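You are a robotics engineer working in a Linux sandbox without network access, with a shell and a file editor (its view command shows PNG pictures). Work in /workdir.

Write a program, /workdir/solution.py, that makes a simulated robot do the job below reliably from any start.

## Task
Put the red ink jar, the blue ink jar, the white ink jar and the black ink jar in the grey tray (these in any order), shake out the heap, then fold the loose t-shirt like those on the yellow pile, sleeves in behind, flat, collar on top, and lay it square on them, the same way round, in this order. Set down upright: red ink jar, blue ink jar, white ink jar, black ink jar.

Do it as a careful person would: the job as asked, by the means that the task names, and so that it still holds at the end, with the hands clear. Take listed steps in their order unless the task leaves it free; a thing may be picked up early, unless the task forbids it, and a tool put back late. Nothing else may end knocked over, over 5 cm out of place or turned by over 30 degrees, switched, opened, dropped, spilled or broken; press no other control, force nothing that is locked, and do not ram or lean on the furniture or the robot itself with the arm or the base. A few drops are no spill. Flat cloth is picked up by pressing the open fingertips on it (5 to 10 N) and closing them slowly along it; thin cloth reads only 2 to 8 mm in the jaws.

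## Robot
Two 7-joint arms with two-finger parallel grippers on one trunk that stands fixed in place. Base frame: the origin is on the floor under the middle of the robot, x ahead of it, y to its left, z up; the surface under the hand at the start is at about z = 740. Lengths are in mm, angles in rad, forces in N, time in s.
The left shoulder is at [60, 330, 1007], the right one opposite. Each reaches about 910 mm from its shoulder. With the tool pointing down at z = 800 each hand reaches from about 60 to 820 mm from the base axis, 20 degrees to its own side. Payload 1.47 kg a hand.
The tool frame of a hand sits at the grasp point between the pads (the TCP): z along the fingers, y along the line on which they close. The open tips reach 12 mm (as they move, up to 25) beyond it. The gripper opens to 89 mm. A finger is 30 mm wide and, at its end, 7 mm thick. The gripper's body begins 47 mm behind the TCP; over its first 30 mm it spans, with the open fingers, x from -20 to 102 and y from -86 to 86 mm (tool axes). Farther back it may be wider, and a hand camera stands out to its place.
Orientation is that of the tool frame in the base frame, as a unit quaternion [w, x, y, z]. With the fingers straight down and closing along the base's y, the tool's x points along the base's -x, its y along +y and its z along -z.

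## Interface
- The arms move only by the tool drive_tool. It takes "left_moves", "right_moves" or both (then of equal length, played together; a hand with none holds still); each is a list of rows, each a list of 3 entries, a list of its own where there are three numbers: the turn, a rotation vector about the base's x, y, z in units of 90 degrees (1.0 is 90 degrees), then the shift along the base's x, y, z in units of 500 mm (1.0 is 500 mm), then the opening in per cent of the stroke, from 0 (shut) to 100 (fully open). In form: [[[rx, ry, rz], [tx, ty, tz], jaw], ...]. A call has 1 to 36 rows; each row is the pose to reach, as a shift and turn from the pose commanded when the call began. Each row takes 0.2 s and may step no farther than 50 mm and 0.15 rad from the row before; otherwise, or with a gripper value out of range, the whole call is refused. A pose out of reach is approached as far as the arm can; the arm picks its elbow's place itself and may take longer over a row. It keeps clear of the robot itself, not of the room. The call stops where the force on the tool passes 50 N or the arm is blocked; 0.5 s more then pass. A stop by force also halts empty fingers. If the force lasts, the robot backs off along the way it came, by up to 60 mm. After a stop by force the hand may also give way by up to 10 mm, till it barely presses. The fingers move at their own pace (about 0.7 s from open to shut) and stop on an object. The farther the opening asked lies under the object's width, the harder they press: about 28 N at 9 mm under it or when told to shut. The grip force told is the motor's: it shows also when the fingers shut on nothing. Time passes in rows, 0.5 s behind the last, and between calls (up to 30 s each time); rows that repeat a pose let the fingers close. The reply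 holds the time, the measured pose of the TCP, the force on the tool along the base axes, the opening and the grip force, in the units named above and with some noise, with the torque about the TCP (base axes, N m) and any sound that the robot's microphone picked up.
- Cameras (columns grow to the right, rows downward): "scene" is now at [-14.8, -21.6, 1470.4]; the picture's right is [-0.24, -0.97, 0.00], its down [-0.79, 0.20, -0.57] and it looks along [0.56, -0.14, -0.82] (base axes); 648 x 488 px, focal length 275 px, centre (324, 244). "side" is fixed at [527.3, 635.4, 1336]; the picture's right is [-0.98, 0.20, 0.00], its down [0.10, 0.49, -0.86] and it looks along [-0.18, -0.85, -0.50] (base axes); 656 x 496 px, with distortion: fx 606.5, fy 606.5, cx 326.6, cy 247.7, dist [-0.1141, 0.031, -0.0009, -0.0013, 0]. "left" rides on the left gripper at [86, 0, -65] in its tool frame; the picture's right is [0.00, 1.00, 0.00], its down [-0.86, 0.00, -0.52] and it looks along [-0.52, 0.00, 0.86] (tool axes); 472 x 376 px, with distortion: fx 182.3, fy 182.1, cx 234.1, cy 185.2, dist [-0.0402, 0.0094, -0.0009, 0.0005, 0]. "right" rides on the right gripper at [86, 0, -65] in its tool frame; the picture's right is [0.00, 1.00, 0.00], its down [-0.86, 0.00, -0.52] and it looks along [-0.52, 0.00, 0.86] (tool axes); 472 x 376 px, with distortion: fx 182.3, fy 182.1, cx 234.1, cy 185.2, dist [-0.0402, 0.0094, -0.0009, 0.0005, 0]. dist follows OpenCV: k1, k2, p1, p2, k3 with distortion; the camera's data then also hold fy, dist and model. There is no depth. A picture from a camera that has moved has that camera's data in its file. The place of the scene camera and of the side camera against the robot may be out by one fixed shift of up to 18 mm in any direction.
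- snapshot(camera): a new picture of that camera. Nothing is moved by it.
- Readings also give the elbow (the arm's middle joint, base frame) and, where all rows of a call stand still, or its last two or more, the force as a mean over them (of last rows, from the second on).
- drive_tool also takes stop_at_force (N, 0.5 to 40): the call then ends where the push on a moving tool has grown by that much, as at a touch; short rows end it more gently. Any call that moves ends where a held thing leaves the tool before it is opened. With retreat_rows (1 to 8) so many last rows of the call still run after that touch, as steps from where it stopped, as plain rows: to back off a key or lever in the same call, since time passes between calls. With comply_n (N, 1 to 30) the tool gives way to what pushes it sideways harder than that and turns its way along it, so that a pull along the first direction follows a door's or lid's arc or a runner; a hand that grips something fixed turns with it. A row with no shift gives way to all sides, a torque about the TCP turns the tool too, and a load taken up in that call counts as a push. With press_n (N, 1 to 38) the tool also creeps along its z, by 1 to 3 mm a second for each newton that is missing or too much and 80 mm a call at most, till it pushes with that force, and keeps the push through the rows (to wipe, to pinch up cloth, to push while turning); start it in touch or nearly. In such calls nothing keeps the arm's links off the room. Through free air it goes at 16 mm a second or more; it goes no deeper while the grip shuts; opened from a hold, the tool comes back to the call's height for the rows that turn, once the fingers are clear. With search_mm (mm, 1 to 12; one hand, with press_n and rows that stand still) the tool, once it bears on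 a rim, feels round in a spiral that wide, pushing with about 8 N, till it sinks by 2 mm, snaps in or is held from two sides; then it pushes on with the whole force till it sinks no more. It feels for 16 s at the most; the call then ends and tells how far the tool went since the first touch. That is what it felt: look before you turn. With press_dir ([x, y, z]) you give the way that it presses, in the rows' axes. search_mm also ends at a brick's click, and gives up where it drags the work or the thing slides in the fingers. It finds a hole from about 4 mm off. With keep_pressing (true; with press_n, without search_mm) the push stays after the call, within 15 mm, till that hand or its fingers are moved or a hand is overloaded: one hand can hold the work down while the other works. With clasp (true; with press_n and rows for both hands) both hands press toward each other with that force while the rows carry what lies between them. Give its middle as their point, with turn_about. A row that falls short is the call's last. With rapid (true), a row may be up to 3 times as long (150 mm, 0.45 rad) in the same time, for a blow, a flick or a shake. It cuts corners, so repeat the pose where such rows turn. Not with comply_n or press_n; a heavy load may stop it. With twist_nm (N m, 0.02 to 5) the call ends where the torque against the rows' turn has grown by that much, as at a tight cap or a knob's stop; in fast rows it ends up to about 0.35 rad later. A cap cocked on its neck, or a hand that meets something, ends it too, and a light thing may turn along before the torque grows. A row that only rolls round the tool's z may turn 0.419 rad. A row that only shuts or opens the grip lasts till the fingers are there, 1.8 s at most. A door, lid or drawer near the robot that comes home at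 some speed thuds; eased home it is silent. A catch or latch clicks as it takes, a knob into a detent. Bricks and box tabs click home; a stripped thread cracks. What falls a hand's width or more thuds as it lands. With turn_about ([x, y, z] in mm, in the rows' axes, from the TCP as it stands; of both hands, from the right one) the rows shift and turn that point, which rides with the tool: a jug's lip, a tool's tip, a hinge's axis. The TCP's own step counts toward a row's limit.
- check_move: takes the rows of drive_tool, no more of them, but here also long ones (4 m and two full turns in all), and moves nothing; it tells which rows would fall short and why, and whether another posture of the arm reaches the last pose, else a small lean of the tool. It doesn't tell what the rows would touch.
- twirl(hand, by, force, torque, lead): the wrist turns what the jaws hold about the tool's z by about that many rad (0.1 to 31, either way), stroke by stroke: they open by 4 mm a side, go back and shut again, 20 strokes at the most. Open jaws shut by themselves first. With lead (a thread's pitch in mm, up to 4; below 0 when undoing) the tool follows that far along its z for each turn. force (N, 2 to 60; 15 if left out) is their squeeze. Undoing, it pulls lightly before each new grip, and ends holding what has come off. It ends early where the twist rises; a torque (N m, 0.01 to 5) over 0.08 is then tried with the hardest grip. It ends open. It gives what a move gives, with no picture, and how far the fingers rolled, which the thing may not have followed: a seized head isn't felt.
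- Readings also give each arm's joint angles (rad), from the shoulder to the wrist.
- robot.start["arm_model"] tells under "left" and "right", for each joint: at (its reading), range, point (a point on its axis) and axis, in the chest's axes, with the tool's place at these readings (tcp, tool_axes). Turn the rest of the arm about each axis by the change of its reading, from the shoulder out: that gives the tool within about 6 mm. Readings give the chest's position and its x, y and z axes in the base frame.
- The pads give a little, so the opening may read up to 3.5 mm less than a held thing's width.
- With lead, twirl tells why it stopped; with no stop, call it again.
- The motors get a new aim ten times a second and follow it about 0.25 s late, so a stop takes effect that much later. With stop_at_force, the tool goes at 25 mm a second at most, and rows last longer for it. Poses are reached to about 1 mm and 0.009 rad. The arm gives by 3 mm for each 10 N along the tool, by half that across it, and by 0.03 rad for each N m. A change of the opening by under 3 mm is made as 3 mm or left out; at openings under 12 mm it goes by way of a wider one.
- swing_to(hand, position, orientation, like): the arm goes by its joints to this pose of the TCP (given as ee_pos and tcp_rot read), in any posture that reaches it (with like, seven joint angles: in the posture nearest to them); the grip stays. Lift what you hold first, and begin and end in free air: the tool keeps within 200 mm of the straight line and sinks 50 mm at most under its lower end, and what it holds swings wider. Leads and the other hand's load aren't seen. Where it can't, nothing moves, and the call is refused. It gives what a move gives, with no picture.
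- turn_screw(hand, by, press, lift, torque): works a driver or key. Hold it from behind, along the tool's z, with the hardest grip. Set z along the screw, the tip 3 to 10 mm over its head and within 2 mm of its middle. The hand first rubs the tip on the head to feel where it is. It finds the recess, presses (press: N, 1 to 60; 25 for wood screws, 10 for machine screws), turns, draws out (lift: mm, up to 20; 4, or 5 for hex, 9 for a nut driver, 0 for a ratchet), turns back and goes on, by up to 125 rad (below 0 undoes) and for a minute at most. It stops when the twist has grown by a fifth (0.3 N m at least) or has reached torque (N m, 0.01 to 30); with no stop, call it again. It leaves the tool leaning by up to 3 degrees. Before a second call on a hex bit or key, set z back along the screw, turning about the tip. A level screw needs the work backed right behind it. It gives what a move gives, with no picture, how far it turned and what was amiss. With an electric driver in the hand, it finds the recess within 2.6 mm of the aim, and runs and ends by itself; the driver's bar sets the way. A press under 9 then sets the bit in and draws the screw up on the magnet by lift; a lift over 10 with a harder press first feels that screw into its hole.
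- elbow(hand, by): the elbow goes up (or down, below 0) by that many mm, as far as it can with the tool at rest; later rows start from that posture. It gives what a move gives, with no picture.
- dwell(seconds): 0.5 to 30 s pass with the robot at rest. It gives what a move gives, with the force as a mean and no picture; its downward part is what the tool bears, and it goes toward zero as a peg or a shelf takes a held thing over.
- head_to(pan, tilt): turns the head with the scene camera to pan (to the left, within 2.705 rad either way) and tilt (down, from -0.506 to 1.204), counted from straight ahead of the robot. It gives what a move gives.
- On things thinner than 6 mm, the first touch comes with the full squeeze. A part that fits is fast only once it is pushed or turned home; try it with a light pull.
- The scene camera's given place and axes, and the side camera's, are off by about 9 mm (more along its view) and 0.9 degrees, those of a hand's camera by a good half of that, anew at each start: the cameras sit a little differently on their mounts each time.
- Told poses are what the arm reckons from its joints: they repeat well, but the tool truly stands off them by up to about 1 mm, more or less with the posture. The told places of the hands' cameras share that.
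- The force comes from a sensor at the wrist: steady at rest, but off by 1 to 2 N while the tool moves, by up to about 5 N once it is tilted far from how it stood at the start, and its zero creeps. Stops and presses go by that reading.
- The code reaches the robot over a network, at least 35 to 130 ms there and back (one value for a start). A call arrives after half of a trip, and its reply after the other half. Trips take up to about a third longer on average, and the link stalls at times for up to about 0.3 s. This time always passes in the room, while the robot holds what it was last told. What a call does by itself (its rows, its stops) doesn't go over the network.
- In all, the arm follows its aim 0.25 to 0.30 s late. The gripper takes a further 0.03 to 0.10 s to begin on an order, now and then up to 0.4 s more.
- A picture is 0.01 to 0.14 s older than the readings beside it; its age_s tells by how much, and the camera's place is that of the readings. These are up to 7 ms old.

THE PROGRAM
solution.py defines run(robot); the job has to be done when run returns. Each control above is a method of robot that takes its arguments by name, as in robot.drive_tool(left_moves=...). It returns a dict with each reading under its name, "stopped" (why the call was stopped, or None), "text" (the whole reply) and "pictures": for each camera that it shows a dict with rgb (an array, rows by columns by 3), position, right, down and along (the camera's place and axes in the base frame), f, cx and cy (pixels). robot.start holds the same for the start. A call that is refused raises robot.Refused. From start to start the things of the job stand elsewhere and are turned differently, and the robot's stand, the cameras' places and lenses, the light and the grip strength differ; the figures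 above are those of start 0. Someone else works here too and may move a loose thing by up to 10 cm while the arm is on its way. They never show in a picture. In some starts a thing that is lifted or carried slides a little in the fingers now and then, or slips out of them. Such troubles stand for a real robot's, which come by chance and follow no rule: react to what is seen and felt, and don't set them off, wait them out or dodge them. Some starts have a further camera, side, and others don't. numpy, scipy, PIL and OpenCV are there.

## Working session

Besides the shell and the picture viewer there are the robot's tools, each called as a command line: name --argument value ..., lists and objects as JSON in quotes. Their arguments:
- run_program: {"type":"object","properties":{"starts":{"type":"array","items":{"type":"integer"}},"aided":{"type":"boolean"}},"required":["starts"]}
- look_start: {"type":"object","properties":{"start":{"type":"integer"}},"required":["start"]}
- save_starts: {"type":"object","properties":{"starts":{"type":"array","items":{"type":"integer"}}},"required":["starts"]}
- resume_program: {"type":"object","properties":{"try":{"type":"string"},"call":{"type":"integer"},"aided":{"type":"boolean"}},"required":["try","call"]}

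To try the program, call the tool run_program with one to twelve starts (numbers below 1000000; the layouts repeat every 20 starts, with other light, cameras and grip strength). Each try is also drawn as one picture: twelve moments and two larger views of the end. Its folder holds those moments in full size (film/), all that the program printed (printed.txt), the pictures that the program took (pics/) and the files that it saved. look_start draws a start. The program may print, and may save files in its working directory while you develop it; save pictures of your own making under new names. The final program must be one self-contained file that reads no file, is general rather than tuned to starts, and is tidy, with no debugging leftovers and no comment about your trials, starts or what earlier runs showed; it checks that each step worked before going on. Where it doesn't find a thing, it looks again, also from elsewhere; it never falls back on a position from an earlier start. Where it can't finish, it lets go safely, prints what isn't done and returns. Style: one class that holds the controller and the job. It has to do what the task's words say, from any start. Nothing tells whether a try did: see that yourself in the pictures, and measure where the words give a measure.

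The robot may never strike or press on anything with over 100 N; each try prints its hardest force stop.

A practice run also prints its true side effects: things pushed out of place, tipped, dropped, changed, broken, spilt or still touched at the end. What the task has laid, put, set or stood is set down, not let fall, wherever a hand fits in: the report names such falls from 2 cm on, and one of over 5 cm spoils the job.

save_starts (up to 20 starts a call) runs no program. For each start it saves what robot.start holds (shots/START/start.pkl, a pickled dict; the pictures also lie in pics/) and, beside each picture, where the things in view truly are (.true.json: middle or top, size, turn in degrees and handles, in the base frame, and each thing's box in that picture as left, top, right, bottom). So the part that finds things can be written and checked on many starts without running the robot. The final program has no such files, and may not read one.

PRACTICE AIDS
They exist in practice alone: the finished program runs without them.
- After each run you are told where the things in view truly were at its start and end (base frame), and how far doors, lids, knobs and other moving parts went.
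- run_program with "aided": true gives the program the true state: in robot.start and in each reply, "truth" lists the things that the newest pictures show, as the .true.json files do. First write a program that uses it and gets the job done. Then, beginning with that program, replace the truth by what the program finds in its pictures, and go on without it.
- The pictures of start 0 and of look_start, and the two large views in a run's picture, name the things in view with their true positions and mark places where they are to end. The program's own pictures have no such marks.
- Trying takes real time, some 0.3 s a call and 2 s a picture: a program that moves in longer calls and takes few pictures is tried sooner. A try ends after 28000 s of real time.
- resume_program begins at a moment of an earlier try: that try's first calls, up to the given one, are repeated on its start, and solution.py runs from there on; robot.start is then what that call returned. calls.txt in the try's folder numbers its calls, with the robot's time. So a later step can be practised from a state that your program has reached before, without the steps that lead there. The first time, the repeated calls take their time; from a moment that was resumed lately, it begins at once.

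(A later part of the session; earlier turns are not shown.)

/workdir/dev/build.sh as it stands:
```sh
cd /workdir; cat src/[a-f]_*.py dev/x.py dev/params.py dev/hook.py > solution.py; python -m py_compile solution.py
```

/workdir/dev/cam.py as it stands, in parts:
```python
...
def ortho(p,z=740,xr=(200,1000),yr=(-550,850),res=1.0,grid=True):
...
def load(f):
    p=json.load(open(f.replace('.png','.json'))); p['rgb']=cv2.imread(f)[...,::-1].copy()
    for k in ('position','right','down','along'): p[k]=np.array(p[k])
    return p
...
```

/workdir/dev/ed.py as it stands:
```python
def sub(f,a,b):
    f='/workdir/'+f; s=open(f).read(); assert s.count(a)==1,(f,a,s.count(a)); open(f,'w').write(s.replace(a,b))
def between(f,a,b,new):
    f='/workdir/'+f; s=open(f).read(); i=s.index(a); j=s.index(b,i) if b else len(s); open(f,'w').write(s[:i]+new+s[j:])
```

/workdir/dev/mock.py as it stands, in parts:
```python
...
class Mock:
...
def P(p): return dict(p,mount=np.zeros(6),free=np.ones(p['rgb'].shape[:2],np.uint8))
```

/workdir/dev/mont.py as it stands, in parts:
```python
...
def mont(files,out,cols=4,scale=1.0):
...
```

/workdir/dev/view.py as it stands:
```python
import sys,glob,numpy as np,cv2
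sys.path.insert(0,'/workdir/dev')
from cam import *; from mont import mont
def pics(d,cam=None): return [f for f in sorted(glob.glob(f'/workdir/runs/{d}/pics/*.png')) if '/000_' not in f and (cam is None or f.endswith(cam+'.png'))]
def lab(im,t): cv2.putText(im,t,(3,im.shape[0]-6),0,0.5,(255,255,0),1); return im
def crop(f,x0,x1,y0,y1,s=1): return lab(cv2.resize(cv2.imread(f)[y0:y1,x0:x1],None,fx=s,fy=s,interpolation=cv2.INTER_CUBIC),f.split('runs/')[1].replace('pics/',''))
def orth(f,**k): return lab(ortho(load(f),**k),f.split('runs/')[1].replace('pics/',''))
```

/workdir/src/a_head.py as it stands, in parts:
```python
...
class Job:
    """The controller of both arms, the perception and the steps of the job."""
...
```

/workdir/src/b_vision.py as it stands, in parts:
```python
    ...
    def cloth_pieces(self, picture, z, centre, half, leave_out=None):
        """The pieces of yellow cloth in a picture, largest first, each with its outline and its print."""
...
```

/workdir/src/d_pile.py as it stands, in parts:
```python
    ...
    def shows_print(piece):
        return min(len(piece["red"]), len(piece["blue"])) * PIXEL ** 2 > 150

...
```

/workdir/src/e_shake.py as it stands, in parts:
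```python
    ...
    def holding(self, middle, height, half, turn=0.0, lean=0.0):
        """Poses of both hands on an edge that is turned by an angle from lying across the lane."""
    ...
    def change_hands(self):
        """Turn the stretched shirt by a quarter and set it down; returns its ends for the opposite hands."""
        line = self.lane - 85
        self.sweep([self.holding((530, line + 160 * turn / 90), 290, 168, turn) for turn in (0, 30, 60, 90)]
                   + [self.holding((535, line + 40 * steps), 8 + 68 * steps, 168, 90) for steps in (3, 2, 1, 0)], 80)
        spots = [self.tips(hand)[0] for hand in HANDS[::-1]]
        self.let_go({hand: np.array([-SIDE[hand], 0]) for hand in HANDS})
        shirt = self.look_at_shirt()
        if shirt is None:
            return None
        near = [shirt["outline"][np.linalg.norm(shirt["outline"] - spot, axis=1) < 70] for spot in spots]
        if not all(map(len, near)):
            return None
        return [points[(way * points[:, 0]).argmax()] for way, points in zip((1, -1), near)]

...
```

```bash
cd /workdir; python - <<'E'
import sys; sys.path.insert(0,'dev')
from ed import *
sub('src/e_shake.py','''[self.holding((530, line + 160 * turn / 90), 290, 168, turn) for turn in (0, 30, 60, 90)]''','''[self.holding((525, self.lane + 75 * turn / 90), 290, 170, turn) for turn in (0, 30, 60, 90)]''')
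sub('src/e_shake.py','''self.holding((535, line + 40 * steps), 8 + 68 * steps, 168, 90)''','''self.holding((525, line + 40 * steps), 8 + 68 * steps, 155, 90)''')
E
sh dev/build.sh; python - <<'E'
import sys; sys.path.insert(0,'/workdir/dev')
from mock import *
J=solution.Job(Mock(0))
for s in (0,1,2,3,4,5,6,7,8,10,11,12):
    out=[]
    for f in pics(f'009_start{s}','left'):
        p=P(load(f))
        pcs=J.cloth_pieces(p,760,(520,200),420)
        out.append('/'.join(f"{q['area']/1000:.0f}{'p' if J.shows_print(q) else ''}" for q in pcs))
    print(s,' '.join(out[:14]))
E
grep -h "pile " runs/009_start1/log.txt | cut -c1-250
```

```text
0 36p/25 36p 36p 38p 36p/14 40/37p 36p/23 37p/25 80/37p 125/37p 129/37p 100/37p 54/38p 44/20
1 38p/27 41p 39p 42p 40p/18 50/42p 39p/24 38p/26 81/38p 132/38p 132/38p 99/38p 99/38p 87/38p
2 36p/26 38p 37p 39p 37p/23 42/38p 37p/27 37p/25 78/37p 124/37p 95/37p 64/37p 37p/34p 37p/25p
3 38p/27 40p/26 37p/29 39p/23 39p/26
4 35p/30 34p 36p 36p 35p/15 41/35p 35p/22 35p/25 84/35p 124/35p 94/35p 66/35p 65/35p 68/35p
5 34p/25 33p 34p 35p 34p/15 37/34p 33p/24 35p/24 75/35p 121/35p 92/35p 68/35p 65/35p 35p/33p
6 37p/31 40p 38p 40p 39p/23 52/40p 38p/21 38p/26 88/38p 133/38p 133/38p 100/38p 78/38p 75/38p
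7 36p/30 36p 37p 38p 36p/16 50/37p 36p/21 36p/25 86/36p 117/36p 120/36p 98/36p 77/36p 72/36p
8 39p/27 43p 41p 43p 41p/25 54/43p 40p/17 39p/26 83/39p 135/40p 135/39p 105/39p 64/39p 59/39p
10 34p/24 35p/24 34p/24 35p/23 36p/24
11 35p/29 37p/25 36p/33 36p/23 36p 36p 37p 37p/9 51/37p 36p/19 37p/25 85/36p 123/36p 124/36p
12 36p/26 36p 37p 38p 37p/10 45/38p 36p/22 37p/25 81/37p 124/37p 96/37p 51/37p 37p/32p 57
[21.2 w34]     touch<measure_pile SHORT | L [517, 424, 806, 180, 0, 0] F[-0.1, -0.2, 0.8] o0.0 g22.5 want [517, 423, 775, 180, 0, 0] stopped in row 13 (left hand): the force on the tool changed by as much as was asked; the commanded pose now lies on 
[22.0 w36]     touch<measure_pile ok | L [516, 423, 846, 180, 0, 0] F[-0.1, 0.1, 0.5] o0.0 g22.8  
[39.5 w73] pile True [ 3.25 -0.55  3.35  0.08  0.16 -0.05] {'area': 34908.8, 'centre': [519.0, 421.5], 'ahead': [0.872, 0.49], 'width': 177.6, 'length': 206.0, 'top': 780.8} {'centre': [523.0, 424.0, 750.0], 'size': [189.0, 229.0, 21.0], 'yaw': -62.0
[144.2 w1466]     pinch<lay_on_pile ok | L [586, 118, 780, 74, 0, 0] F[-0.2, 0.0, 0.2] o49.9 g0.1  
[146.1 w1505]     pinch<lay_on_pile ok | L [611, 110, 769, 74, 0, 0] F[-0.9, 0.8, 4.2] o3.7 g28.0  
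```

run_program --starts '[0,1,2,3,8,10,12,4,6,7,9,11]' --aided true

```text
start 0: the program ran to its end; ended at 186 s after 117 calls; force stops 4, the hardest at 50 N; side effects: tee pile was pushed out of place; tee pile was pushed out of place; picture: runs/010_start0/film.png
truly, at the start (base frame, mm): red ink jar middle [425.0, -236.0, 774.0], turned -179.0 degrees; jar tray top [556.0, -273.0, 753.0], turned -89.0 degrees; blue ink jar middle [427.0, -316.0, 774.0], turned -139.0 degrees; white ink jar middle [353.0, -237.0, 774.0], turned -99.0 degrees; black ink jar middle [355.0, -317.0, 774.0], turned -59.0 degrees; yellow t-shirt middle [539.0, 93.0, 772.0], its own corners (two of the hem, then the upper outer ends) [[460.0, 89.0, 741.0], [532.0, 97.0, 741.0], [588.0, -5.0, 741.0], [484.0, 170.0, 741.0]], the middle of its top edge [623.0, 71.0, 745.0], 21% lying open; jar board middle [476.0, -275.0, 744.0], turned -89.0 degrees; grey tray middle [556.0, -273.0, 761.0], turned -89.0 degrees
truly, at the end (base frame, mm): red ink jar middle [425.0, -245.0, 774.0], turned -178.0 degrees; jar tray top [556.0, -273.0, 753.0], turned -89.0 degrees; blue ink jar middle [427.0, -316.0, 774.0], turned -139.0 degrees; white ink jar middle [353.0, -237.0, 774.0], turned -99.0 degrees; black ink jar middle [355.0, -317.0, 774.0], turned -59.0 degrees; yellow t-shirt middle [441.0, -61.0, 756.0], its own corners (two of the hem, then the upper outer ends) [[433.0, 81.0, 742.0], [491.0, -186.0, 742.0], [473.0, -255.0, 761.0], [425.0, 155.0, 741.0]], the middle of its top edge [472.0, -86.0, 765.0], 34% lying open; jar board middle [476.0, -275.0, 744.0], turned -89.0 degrees; grey tray middle [556.0, -273.0, 761.0], turned -89.0 degrees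; folded yellow t-shirt middle [542.0, 343.0, 768.0], turned -107.0 degrees; folded yellow t-shirt middle [442.0, 448.0, 750.0], turned -91.0 degrees
Traceback (most recent call last):
  File "solution.py", line 997, in run
    try: Dev(robot).run()
         ~~~~~~~~~~~~~~^^
  File "solution.py", line 927, in run
    shirt, frame = self.shake_out()
    ^^^^^^^^^^^^
TypeError: cannot unpack non-iterable NoneType object

start 1: the program ran to its end; ended at 141 s after 86 calls; force stops 0; side effects: none; picture: runs/010_start1/film.png
truly, at the start (base frame, mm): red ink jar middle [438.0, -223.0, 774.0], turned 175.0 degrees; jar tray top [564.0, -274.0, 753.0], turned -95.0 degrees; blue ink jar middle [431.0, -303.0, 774.0], turned -145.0 degrees; white ink jar middle [366.0, -217.0, 774.0], turned -105.0 degrees; black ink jar middle [359.0, -297.0, 774.0], turned -65.0 degrees; yellow t-shirt middle [539.0, 93.0, 772.0], its own corners (two of the hem, then the upper outer ends) [[460.0, 89.0, 741.0], [532.0, 97.0, 741.0], [588.0, -5.0, 741.0], [484.0, 170.0, 741.0]], the middle of its top edge [623.0, 71.0, 745.0], 21% lying open; jar board middle [484.0, -267.0, 744.0], turned -95.0 degrees; grey tray middle [564.0, -274.0, 761.0], turned -95.0 degrees
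truly, at the end (base frame, mm): red ink jar middle [438.0, -223.0, 774.0], turned 175.0 degrees; jar tray top [564.0, -274.0, 753.0], turned -95.0 degrees; blue ink jar middle [431.0, -303.0, 774.0], turned -145.0 degrees; white ink jar middle [366.0, -217.0, 774.0], turned -105.0 degrees; black ink jar middle [359.0, -297.0, 774.0], turned -65.0 degrees; yellow t-shirt middle [503.0, -164.0, 770.0], its own corners (two of the hem, then the upper outer ends) [[461.0, -82.0, 745.0], [435.0, -229.0, 820.0], [685.0, -196.0, 767.0], [547.0, -129.0, 745.0]], the middle of its top edge [484.0, -216.0, 816.0], 23% lying open; jar board middle [484.0, -267.0, 744.0], turned -95.0 degrees; grey tray middle [564.0, -274.0, 761.0], turned -95.0 degrees
Traceback (most recent call last):
  File "solution.py", line 997, in run
    try: Dev(robot).run()
         ~~~~~~~~~~~~~~^^
  File "solution.py", line 927, in run
    shirt, frame = self.shake_out()
    ^^^^^^^^^^^^
TypeError: cannot unpack non-iterable NoneType object

start 2: the program ran to its end; ended at 340 s after 181 calls; force stops 0; side effects: none; picture: runs/010_start2/film.png
truly, at the start (base frame, mm): red ink jar middle [446.0, -232.0, 774.0], turned -178.0 degrees; jar tray top [577.0, -268.0, 753.0], turned -88.0 degrees; blue ink jar middle [448.0, -312.0, 774.0], turned -138.0 degrees; white ink jar middle [374.0, -234.0, 774.0], turned -98.0 degrees; black ink jar middle [376.0, -314.0, 774.0], turned -58.0 degrees; yellow t-shirt middle [539.0, 93.0, 772.0], its own corners (two of the hem, then the upper outer ends) [[460.0, 89.0, 741.0], [532.0, 97.0, 741.0], [588.0, -5.0, 741.0], [484.0, 170.0, 741.0]], the middle of its top edge [623.0, 71.0, 745.0], 21% lying open; jar board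 middle [497.0, -270.0, 744.0], turned -88.0 degrees; grey tray middle [577.0, -268.0, 761.0], turned -88.0 degrees
truly, at the end (base frame, mm): red ink jar middle [444.0, -207.0, 774.0], turned 179.0 degrees; jar tray top [573.0, -242.0, 753.0], turned -91.0 degrees; blue ink jar middle [442.0, -287.0, 774.0], turned -140.0 degrees; white ink jar middle [372.0, -207.0, 774.0], turned -100.0 degrees; black ink jar middle [371.0, -287.0, 774.0], turned -60.0 degrees; yellow t-shirt middle [512.0, 405.0, 797.0], its own corners (two of the hem, then the upper outer ends) [[613.0, 432.0, 790.0], [588.0, 377.0, 793.0], [525.0, 370.0, 804.0], [445.0, 479.0, 791.0]], the middle of its top edge [625.0, 409.0, 783.0], 28% lying open; folded yellow t-shirt middle [511.0, 402.0, 771.0], turned -92.0 degrees; jar board middle [493.0, -242.0, 744.0], turned -92.0 degrees; folded yellow t-shirt middle [521.0, 403.0, 750.0], turned -95.0 degrees; grey tray middle [573.0, -242.0, 761.0], turned -91.0 degrees

start 3: the program ran to its end; ended at 181 s after 112 calls; force stops 3, the hardest at 50 N; side effects: pressed on window wall with the arm or base; picture: runs/010_start3/film.png
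truly, at the start (base frame, mm): red ink jar middle [442.0, -215.0, 774.0], turned 174.0 degrees; jar tray top [568.0, -267.0, 753.0], turned -96.0 degrees; blue ink jar middle [434.0, -294.0, 774.0], turned -146.0 degrees; white ink jar middle [371.0, -207.0, 774.0], turned -106.0 degrees; black ink jar middle [363.0, -287.0, 774.0], turned -66.0 degrees; yellow t-shirt middle [539.0, 93.0, 772.0], its own corners (two of the hem, then the upper outer ends) [[460.0, 89.0, 741.0], [532.0, 97.0, 741.0], [588.0, -5.0, 741.0], [484.0, 170.0, 741.0]], the middle of its top edge [623.0, 71.0, 745.0], 21% lying open; jar board middle [488.0, -259.0, 744.0], turned -96.0 degrees; grey tray middle [568.0, -267.0, 761.0], turned -96.0 degrees; folded yellow t-shirt middle [486.0, 422.0, 771.0], turned -78.0 degrees; folded yellow t-shirt middle [497.0, 434.0, 750.0], turned -81.0 degrees
truly, at the end (base frame, mm): red ink jar middle [442.0, -215.0, 774.0], turned 174.0 degrees; jar tray top [566.0, -251.0, 753.0], turned -99.0 degrees; blue ink jar middle [434.0, -294.0, 774.0], turned -146.0 degrees; white ink jar middle [371.0, -207.0, 774.0], turned -106.0 degrees; black ink jar middle [363.0, -287.0, 774.0], turned -66.0 degrees; yellow t-shirt middle [445.0, 0.0, 756.0], its own corners (two of the hem, then the upper outer ends) [[491.0, 168.0, 742.0], [453.0, -122.0, 741.0], [493.0, -217.0, 750.0], [432.0, 227.0, 748.0]], the middle of its top edge [485.0, -11.0, 767.0], 31% lying open; jar board middle [488.0, -259.0, 744.0], turned -96.0 degrees; grey tray middle [566.0, -251.0, 761.0], turned -99.0 degrees; folded yellow t-shirt middle [486.0, 422.0, 771.0], turned -78.0 degrees; folded yellow t-shirt middle [497.0, 434.0, 750.0], turned -81.0 degrees
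Traceback (most recent call last):
  File "solution.py", line 997, in run
    try: Dev(robot).run()
         ~~~~~~~~~~~~~~^^
  File "solution.py", line 927, in run
    shirt, frame = self.shake_out()
    ^^^^^^^^^^^^
TypeError: cannot unpack non-iterable NoneType object

start 8: the program ran to its end; ended at 151 s after 104 calls; force stops 0; side effects: none; picture: runs/010_start8/film.png
truly, at the start (base frame, mm): red ink jar middle [437.0, -246.0, 774.0], turned -174.0 degrees; jar tray top [570.0, -272.0, 753.0], turned -84.0 degrees; blue ink jar middle [445.0, -326.0, 774.0], turned -134.0 degrees; white ink jar middle [365.0, -254.0, 774.0], turned -94.0 degrees; black ink jar middle [374.0, -333.0, 774.0], turned -54.0 degrees; yellow t-shirt middle [539.0, 93.0, 772.0], its own corners (two of the hem, then the upper outer ends) [[460.0, 89.0, 741.0], [532.0, 97.0, 741.0], [588.0, -5.0, 741.0], [484.0, 170.0, 741.0]], the middle of its top edge [623.0, 71.0, 745.0], 21% lying open; jar board middle [491.0, -281.0, 744.0], turned -84.0 degrees; grey tray middle [570.0, -272.0, 761.0], turned -84.0 degrees
truly, at the end (base frame, mm): red ink jar middle [439.0, -228.0, 774.0], turned -175.0 degrees; jar tray top [571.0, -254.0, 753.0], turned -85.0 degrees; blue ink jar middle [446.0, -307.0, 774.0], turned -135.0 degrees; white ink jar middle [367.0, -236.0, 774.0], turned -94.0 degrees; black ink jar middle [375.0, -315.0, 774.0], turned -53.0 degrees; yellow t-shirt middle [445.0, 25.0, 759.0], its own corners (two of the hem, then the upper outer ends) [[470.0, -36.0, 741.0], [388.0, 219.0, 742.0], [412.0, 195.0, 766.0], [495.0, -180.0, 750.0]], the middle of its top edge [404.0, -2.0, 755.0], 28% lying open; jar board middle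 [492.0, -261.0, 744.0], turned -84.0 degrees; grey tray middle [571.0, -254.0, 761.0], turned -85.0 degrees
Traceback (most recent call last):
  File "solution.py", line 997, in run
    try: Dev(robot).run()
         ~~~~~~~~~~~~~~^^
  File "solution.py", line 927, in run
    shirt, frame = self.shake_out()
    ^^^^^^^^^^^^
TypeError: cannot unpack non-iterable NoneType object

start 10: the program ran to its end; ended at 206 s after 130 calls; force stops 0; side effects: pressed on window wall with the arm or base; picture: runs/010_start10/film.png
truly, at the start (base frame, mm): red ink jar middle [446.0, -243.0, 774.0], turned -169.0 degrees; jar tray top [581.0, -257.0, 753.0], turned -79.0 degrees; blue ink jar middle [461.0, -321.0, 774.0], turned -129.0 degrees; white ink jar middle [375.0, -257.0, 774.0], turned -89.0 degrees; black ink jar middle [391.0, -335.0, 774.0], turned -49.0 degrees; yellow t-shirt middle [539.0, 93.0, 772.0], its own corners (two of the hem, then the upper outer ends) [[460.0, 89.0, 741.0], [532.0, 97.0, 741.0], [588.0, -5.0, 741.0], [484.0, 170.0, 741.0]], the middle of its top edge [623.0, 71.0, 745.0], 21% lying open; jar board middle [503.0, -273.0, 744.0], turned -79.0 degrees; grey tray middle [581.0, -257.0, 761.0], turned -79.0 degrees
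truly, at the end (base frame, mm): red ink jar middle [435.0, -248.0, 774.0], turned -168.0 degrees; jar tray top [598.0, -269.0, 753.0], turned -73.0 degrees; blue ink jar middle [451.0, -327.0, 774.0], turned -128.0 degrees; white ink jar middle [364.0, -263.0, 774.0], turned -88.0 degrees; black ink jar middle [380.0, -341.0, 774.0], turned -49.0 degrees; yellow t-shirt middle [399.0, -129.0, 765.0], its own corners (two of the hem, then the upper outer ends) [[420.0, -233.0, 760.0], [379.0, -282.0, 793.0], [377.0, -245.0, 775.0], [399.0, 95.0, 768.0]], the middle of its top edge [327.0, -37.0, 742.0], 32% lying open; jar board middle [491.0, -278.0, 744.0], turned -78.0 degrees; grey tray middle [598.0, -269.0, 761.0], turned -73.0 degrees
Traceback (most recent call last):
  File "solution.py", line 997, in run
    try: Dev(robot).run()
         ~~~~~~~~~~~~~~^^
  File "solution.py", line 927, in run
    shirt, frame = self.shake_out()
    ^^^^^^^^^^^^
TypeError: cannot unpack non-iterable NoneType object

start 12: the program ran to its end; ended at 192 s after 112 calls; force stops 7, the hardest at 50 N; side effects: none; picture: runs/010_start12/film.png
truly, at the start (base frame, mm): red ink jar middle [443.0, -224.0, 774.0], turned -174.0 degrees; jar tray top [577.0, -251.0, 753.0], turned -84.0 degrees; blue ink jar middle [452.0, -304.0, 774.0], turned -134.0 degrees; white ink jar middle [372.0, -232.0, 774.0], turned -94.0 degrees; black ink jar middle [380.0, -311.0, 774.0], turned -54.0 degrees; yellow t-shirt middle [539.0, 93.0, 772.0], its own corners (two of the hem, then the upper outer ends) [[460.0, 89.0, 741.0], [532.0, 97.0, 741.0], [588.0, -5.0, 741.0], [484.0, 170.0, 741.0]], the middle of its top edge [623.0, 71.0, 745.0], 21%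 lying open; jar board middle [497.0, -259.0, 744.0], turned -84.0 degrees; grey tray middle [577.0, -251.0, 761.0], turned -84.0 degrees
truly, at the end (base frame, mm): red ink jar middle [443.0, -224.0, 774.0], turned -174.0 degrees; jar tray top [594.0, -222.0, 753.0], turned -75.0 degrees; blue ink jar middle [452.0, -304.0, 774.0], turned -134.0 degrees; white ink jar middle [372.0, -232.0, 774.0], turned -94.0 degrees; black ink jar middle [380.0, -311.0, 774.0], turned -54.0 degrees; yellow t-shirt middle [564.0, 68.0, 748.0], its own corners (two of the hem, then the upper outer ends) [[361.0, 218.0, 742.0], [373.0, -99.0, 750.0], [660.0, -142.0, 741.0], [668.0, 290.0, 741.0]], the middle of its top edge [574.0, 74.0, 742.0], 71% lying open; grey tray middle [594.0, -222.0, 761.0], turned -75.0 degrees; jar board middle [497.0, -259.0, 744.0], turned -84.0 degrees; folded yellow t-shirt middle [506.0, 439.0, 771.0], turned -87.0 degrees; folded yellow t-shirt middle [517.0, 444.0, 750.0], turned -90.0 degrees; striped hand towel middle [823.0, 512.0, 757.0], its own corners [[772.0, 412.0, 743.0], [753.0, 554.0, 741.0], [864.0, 548.0, 791.0], [892.0, 472.0, 741.0]], 36% lying open
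Traceback (most recent call last):
  File "solution.py", line 997, in run
    try: Dev(robot).run()
         ~~~~~~~~~~~~~~^^
  File "solution.py", line 927, in run
    shirt, frame = self.shake_out()
    ^^^^^^^^^^^^
TypeError: cannot unpack non-iterable NoneType object

start 4: the program ran to its end; ended at 175 s after 113 calls; force stops 0; side effects: none; picture: runs/010_start4/film.png
truly, at the start (base frame, mm): red ink jar middle [450.0, -224.0, 774.0], turned -156.0 degrees; jar tray top [585.0, -207.0, 753.0], turned -66.0 degrees; blue ink jar middle [483.0, -297.0, 774.0], turned -116.0 degrees; white ink jar middle [385.0, -254.0, 774.0], turned -76.0 degrees; black ink jar middle [418.0, -327.0, 774.0], turned -36.0 degrees; yellow t-shirt middle [533.0, 75.0, 772.0], its own corners (two of the hem, then the upper outer ends) [[612.0, 80.0, 741.0], [540.0, 71.0, 741.0], [484.0, 173.0, 741.0], [588.0, -2.0, 741.0]], the middle of its top edge [449.0, 97.0, 745.0], 20% lying open; grey tray middle [585.0, -207.0, 761.0], turned -66.0 degrees; jar board middle [512.0, -240.0, 744.0], turned -66.0 degrees
truly, at the end (base frame, mm): red ink jar middle [450.0, -224.0, 774.0], turned -156.0 degrees; jar tray top [585.0, -207.0, 753.0], turned -66.0 degrees; blue ink jar middle [483.0, -297.0, 774.0], turned -116.0 degrees; white ink jar middle [385.0, -254.0, 774.0], turned -76.0 degrees; black ink jar middle [418.0, -327.0, 774.0], turned -36.0 degrees; yellow t-shirt middle [493.0, 117.0, 761.0], its own corners (two of the hem, then the upper outer ends) [[474.0, 218.0, 741.0], [466.0, -61.0, 744.0], [507.0, -79.0, 747.0], [501.0, 334.0, 781.0]], the middle of its top edge [526.0, 132.0, 747.0], 25% lying open
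Traceback (most recent call last):
  File "solution.py", line 997, in run
    try: Dev(robot).run()
         ~~~~~~~~~~~~~~^^
  File "solution.py", line 927, in run
    shirt, frame = self.shake_out()
    ^^^^^^^^^^^^
TypeError: cannot unpack non-iterable NoneType object

start 6: the program ran to its end; ended at 366 s after 184 calls; force stops 0; side effects: none; picture: runs/010_start6/film.png
truly, at the start (base frame, mm): red ink jar middle [443.0, -209.0, 774.0], turned 170.0 degrees; jar tray top [564.0, -271.0, 753.0], turned -100.0 degrees; blue ink jar middle [429.0, -288.0, 774.0], turned -150.0 degrees; white ink jar middle [372.0, -196.0, 774.0], turned -110.0 degrees; black ink jar middle [358.0, -275.0, 774.0], turned -70.0 degrees; yellow t-shirt middle [533.0, 75.0, 772.0], its own corners (two of the hem, then the upper outer ends) [[612.0, 79.0, 741.0], [540.0, 71.0, 741.0], [484.0, 173.0, 741.0], [588.0, -2.0, 741.0]], the middle of its top edge [449.0, 97.0, 745.0], 20% lying open; jar board middle [485.0, -257.0, 744.0], turned -100.0 degrees; grey tray middle [564.0, -271.0, 761.0], turned -100.0 degrees
truly, at the end (base frame, mm): red ink jar middle [443.0, -209.0, 774.0], turned 170.0 degrees; jar tray top [564.0, -271.0, 753.0], turned -100.0 degrees; blue ink jar middle [429.0, -288.0, 774.0], turned -150.0 degrees; white ink jar middle [372.0, -196.0, 774.0], turned -110.0 degrees; black ink jar middle [358.0, -275.0, 774.0], turned -70.0 degrees; yellow t-shirt middle [540.0, 52.0, 753.0], its own corners (two of the hem, then the upper outer ends) [[722.0, 133.0, 745.0], [431.0, 174.0, 744.0], [336.0, 8.0, 748.0], [695.0, 14.0, 759.0]], the middle of its top edge [526.0, 118.0, 768.0], 41% lying open; grey tray middle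 [564.0, -271.0, 761.0], turned -100.0 degrees; jar board middle [485.0, -257.0, 744.0], turned -100.0 degrees
Traceback (most recent call last):
  File "solution.py", line 997, in run
    try: Dev(robot).run()
         ~~~~~~~~~~~~~~^^
  File "solution.py", line 927, in run
    shirt, frame = self.shake_out()
    ^^^^^^^^^^^^
TypeError: cannot unpack non-iterable NoneType object

start 7: the program ran to its end; ended at 146 s after 99 calls; force stops 3, the hardest at 50 N; side effects: none; picture: runs/010_start7/film.png
truly, at the start (base frame, mm): red ink jar middle [437.0, -247.0, 774.0], turned -178.0 degrees; jar tray top [569.0, -283.0, 753.0], turned -88.0 degrees; blue ink jar middle [440.0, -327.0, 774.0], turned -138.0 degrees; white ink jar middle [365.0, -249.0, 774.0], turned -98.0 degrees; black ink jar middle [368.0, -329.0, 774.0], turned -58.0 degrees; yellow t-shirt middle [533.0, 75.0, 772.0], its own corners (two of the hem, then the upper outer ends) [[612.0, 80.0, 741.0], [540.0, 71.0, 741.0], [484.0, 173.0, 741.0], [588.0, -2.0, 741.0]], the middle of its top edge [449.0, 97.0, 745.0], 20% lying open; jar board middle [489.0, -285.0, 744.0], turned -88.0 degrees; grey tray middle [569.0, -283.0, 761.0], turned -88.0 degrees
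truly, at the end (base frame, mm): red ink jar middle [437.0, -247.0, 774.0], turned -178.0 degrees; jar tray top [572.0, -277.0, 753.0], turned -87.0 degrees; blue ink jar middle [440.0, -327.0, 774.0], turned -138.0 degrees; white ink jar middle [366.0, -249.0, 774.0], turned -98.0 degrees; black ink jar middle [368.0, -329.0, 774.0], turned -58.0 degrees; yellow t-shirt middle [447.0, -77.0, 761.0], its own corners (two of the hem, then the upper outer ends) [[443.0, 81.0, 742.0], [380.0, -187.0, 748.0], [508.0, -244.0, 776.0], [445.0, 129.0, 753.0]], the middle of its top edge [492.0, -110.0, 742.0], 30% lying open; jar board middle [489.0, -285.0, 744.0], turned -88.0 degrees; grey tray middle [572.0, -277.0, 761.0], turned -87.0 degrees; folded yellow t-shirt middle [491.0, 432.0, 771.0], turned -73.0 degrees; folded yellow t-shirt middle [500.0, 443.0, 750.0], turned -76.0 degrees
Traceback (most recent call last):
  File "solution.py", line 997, in run
    try: Dev(robot).run()
         ~~~~~~~~~~~~~~^^
  File "solution.py", line 927, in run
    shirt, frame = self.shake_out()
    ^^^^^^^^^^^^
TypeError: cannot unpack non-iterable NoneType object

start 9: the program ran to its end; ended at 251 s after 154 calls; force stops 0; side effects: none; picture: runs/010_start9/film.png
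truly, at the start (base frame, mm): red ink jar middle [395.0, -291.0, 774.0], turned -174.0 degrees; jar tray top [528.0, -317.0, 753.0], turned -84.0 degrees; blue ink jar middle [403.0, -370.0, 774.0], turned -134.0 degrees; white ink jar middle [323.0, -298.0, 774.0], turned -94.0 degrees; black ink jar middle [332.0, -378.0, 774.0], turned -54.0 degrees; yellow t-shirt middle [483.0, 25.0, 772.0], its own corners (two of the hem, then the upper outer ends) [[562.0, 30.0, 741.0], [490.0, 21.0, 741.0], [434.0, 123.0, 741.0], [538.0, -52.0, 741.0]], the middle of its top edge [399.0, 47.0, 745.0], 20% lying open; jar board middle [449.0, -326.0, 744.0], turned -84.0 degrees; grey tray middle [528.0, -317.0, 761.0], turned -84.0 degrees
truly, at the end (base frame, mm): red ink jar middle [395.0, -291.0, 774.0], turned -174.0 degrees; jar tray top [528.0, -317.0, 753.0], turned -84.0 degrees; blue ink jar middle [403.0, -370.0, 774.0], turned -134.0 degrees; white ink jar middle [323.0, -298.0, 774.0], turned -94.0 degrees; black ink jar middle [332.0, -378.0, 774.0], turned -54.0 degrees; yellow t-shirt middle [448.0, 377.0, 794.0], its own corners (two of the hem, then the upper outer ends) [[553.0, 457.0, 783.0], [524.0, 359.0, 801.0], [503.0, 364.0, 796.0], [422.0, 400.0, 794.0]], the middle of its top edge [557.0, 397.0, 782.0], 31% lying open; folded yellow t-shirt middle [443.0, 375.0, 771.0], turned -87.0 degrees; folded yellow t-shirt middle [455.0, 382.0, 750.0], turned -89.0 degrees; jar board middle [449.0, -326.0, 744.0], turned -84.0 degrees; grey tray middle [528.0, -317.0, 761.0], turned -84.0 degrees; striped hand towel middle [773.0, 463.0, 757.0], its own corners [[722.0, 362.0, 743.0], [702.0, 505.0, 741.0], [814.0, 498.0, 791.0], [842.0, 423.0,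 741.0]], 36% lying open

start 11: the program ran to its end; ended at 236 s after 130 calls; force stops 1, the hardest at 50 N; side effects: none; picture: runs/010_start11/film.png
truly, at the start (base frame, mm): red ink jar middle [442.0, -227.0, 774.0], turned -176.0 degrees; jar tray top [574.0, -258.0, 753.0], turned -86.0 degrees; blue ink jar middle [447.0, -306.0, 774.0], turned -136.0 degrees; white ink jar middle [370.0, -231.0, 774.0], turned -96.0 degrees; black ink jar middle [375.0, -311.0, 774.0], turned -56.0 degrees; yellow t-shirt middle [533.0, 75.0, 772.0], its own corners (two of the hem, then the upper outer ends) [[612.0, 79.0, 741.0], [540.0, 71.0, 741.0], [484.0, 173.0, 741.0], [588.0, -2.0, 741.0]], the middle of its top edge [449.0, 97.0, 745.0], 20% lying open; jar board middle [495.0, -263.0, 744.0], turned -86.0 degrees; grey tray middle [574.0, -258.0, 761.0], turned -86.0 degrees
truly, at the end (base frame, mm): red ink jar middle [442.0, -227.0, 774.0], turned -176.0 degrees; jar tray top [574.0, -258.0, 753.0], turned -86.0 degrees; blue ink jar middle [447.0, -306.0, 774.0], turned -136.0 degrees; white ink jar middle [370.0, -231.0, 774.0], turned -96.0 degrees; black ink jar middle [375.0, -311.0, 774.0], turned -56.0 degrees; yellow t-shirt middle [471.0, 70.0, 751.0], its own corners (two of the hem, then the upper outer ends) [[327.0, 42.0, 741.0], [372.0, 51.0, 741.0], [678.0, -14.0, 749.0], [374.0, 217.0, 741.0]], the middle of its top edge [609.0, 131.0, 742.0], 48% lying open; grey tray middle [574.0, -258.0, 761.0], turned -86.0 degrees; jar board middle [495.0, -263.0, 744.0], turned -86.0 degrees
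Traceback (most recent call last):
  File "solution.py", line 997, in run
    try: Dev(robot).run()
         ~~~~~~~~~~~~~~^^
  File "solution.py", line 927, in run
    shirt, frame = self.shake_out()
    ^^^^^^^^^^^^
TypeError: cannot unpack non-iterable NoneType object
```

```bash
cd /workdir; cat > dev/seq.py <<'E'
import sys; sys.path.insert(0,'/workdir/dev')
from view import *
def views(r):
    fs=[f for f in pics(r,'left') if load(f)['position'][2]>1230]
    out=[]
    for f in fs:
        p=load(f)['position']
        if abs(p[0]-550)<12: out.append(f)
    return out
def show(runs,first=1,cols=7,res=2.5,out='/tmp/a.png'):
    ims=[]
    for r in runs:
        row=[lab(ortho(load(f),xr=(270,810),yr=(-230,340),res=res),r[4:]+' '+f.split('/')[-1][:3]) for f in views(r)[first:][:cols]]
        ims+=row+[np.zeros((10,10,3),np.uint8)]*(cols-len(row))
    mont(ims,out,cols)
if __name__=='__main__': show([f'{sys.argv[1]}_start{s}' for s in sys.argv[3:]],int(sys.argv[2]))
E
python dev/seq.py 010 1 0 1 2 3 8 10 12; cp /tmp/a.png /tmp/b.png; python dev/seq.py 010 1 4 6 7 9 11
```

```text
(no output)
```

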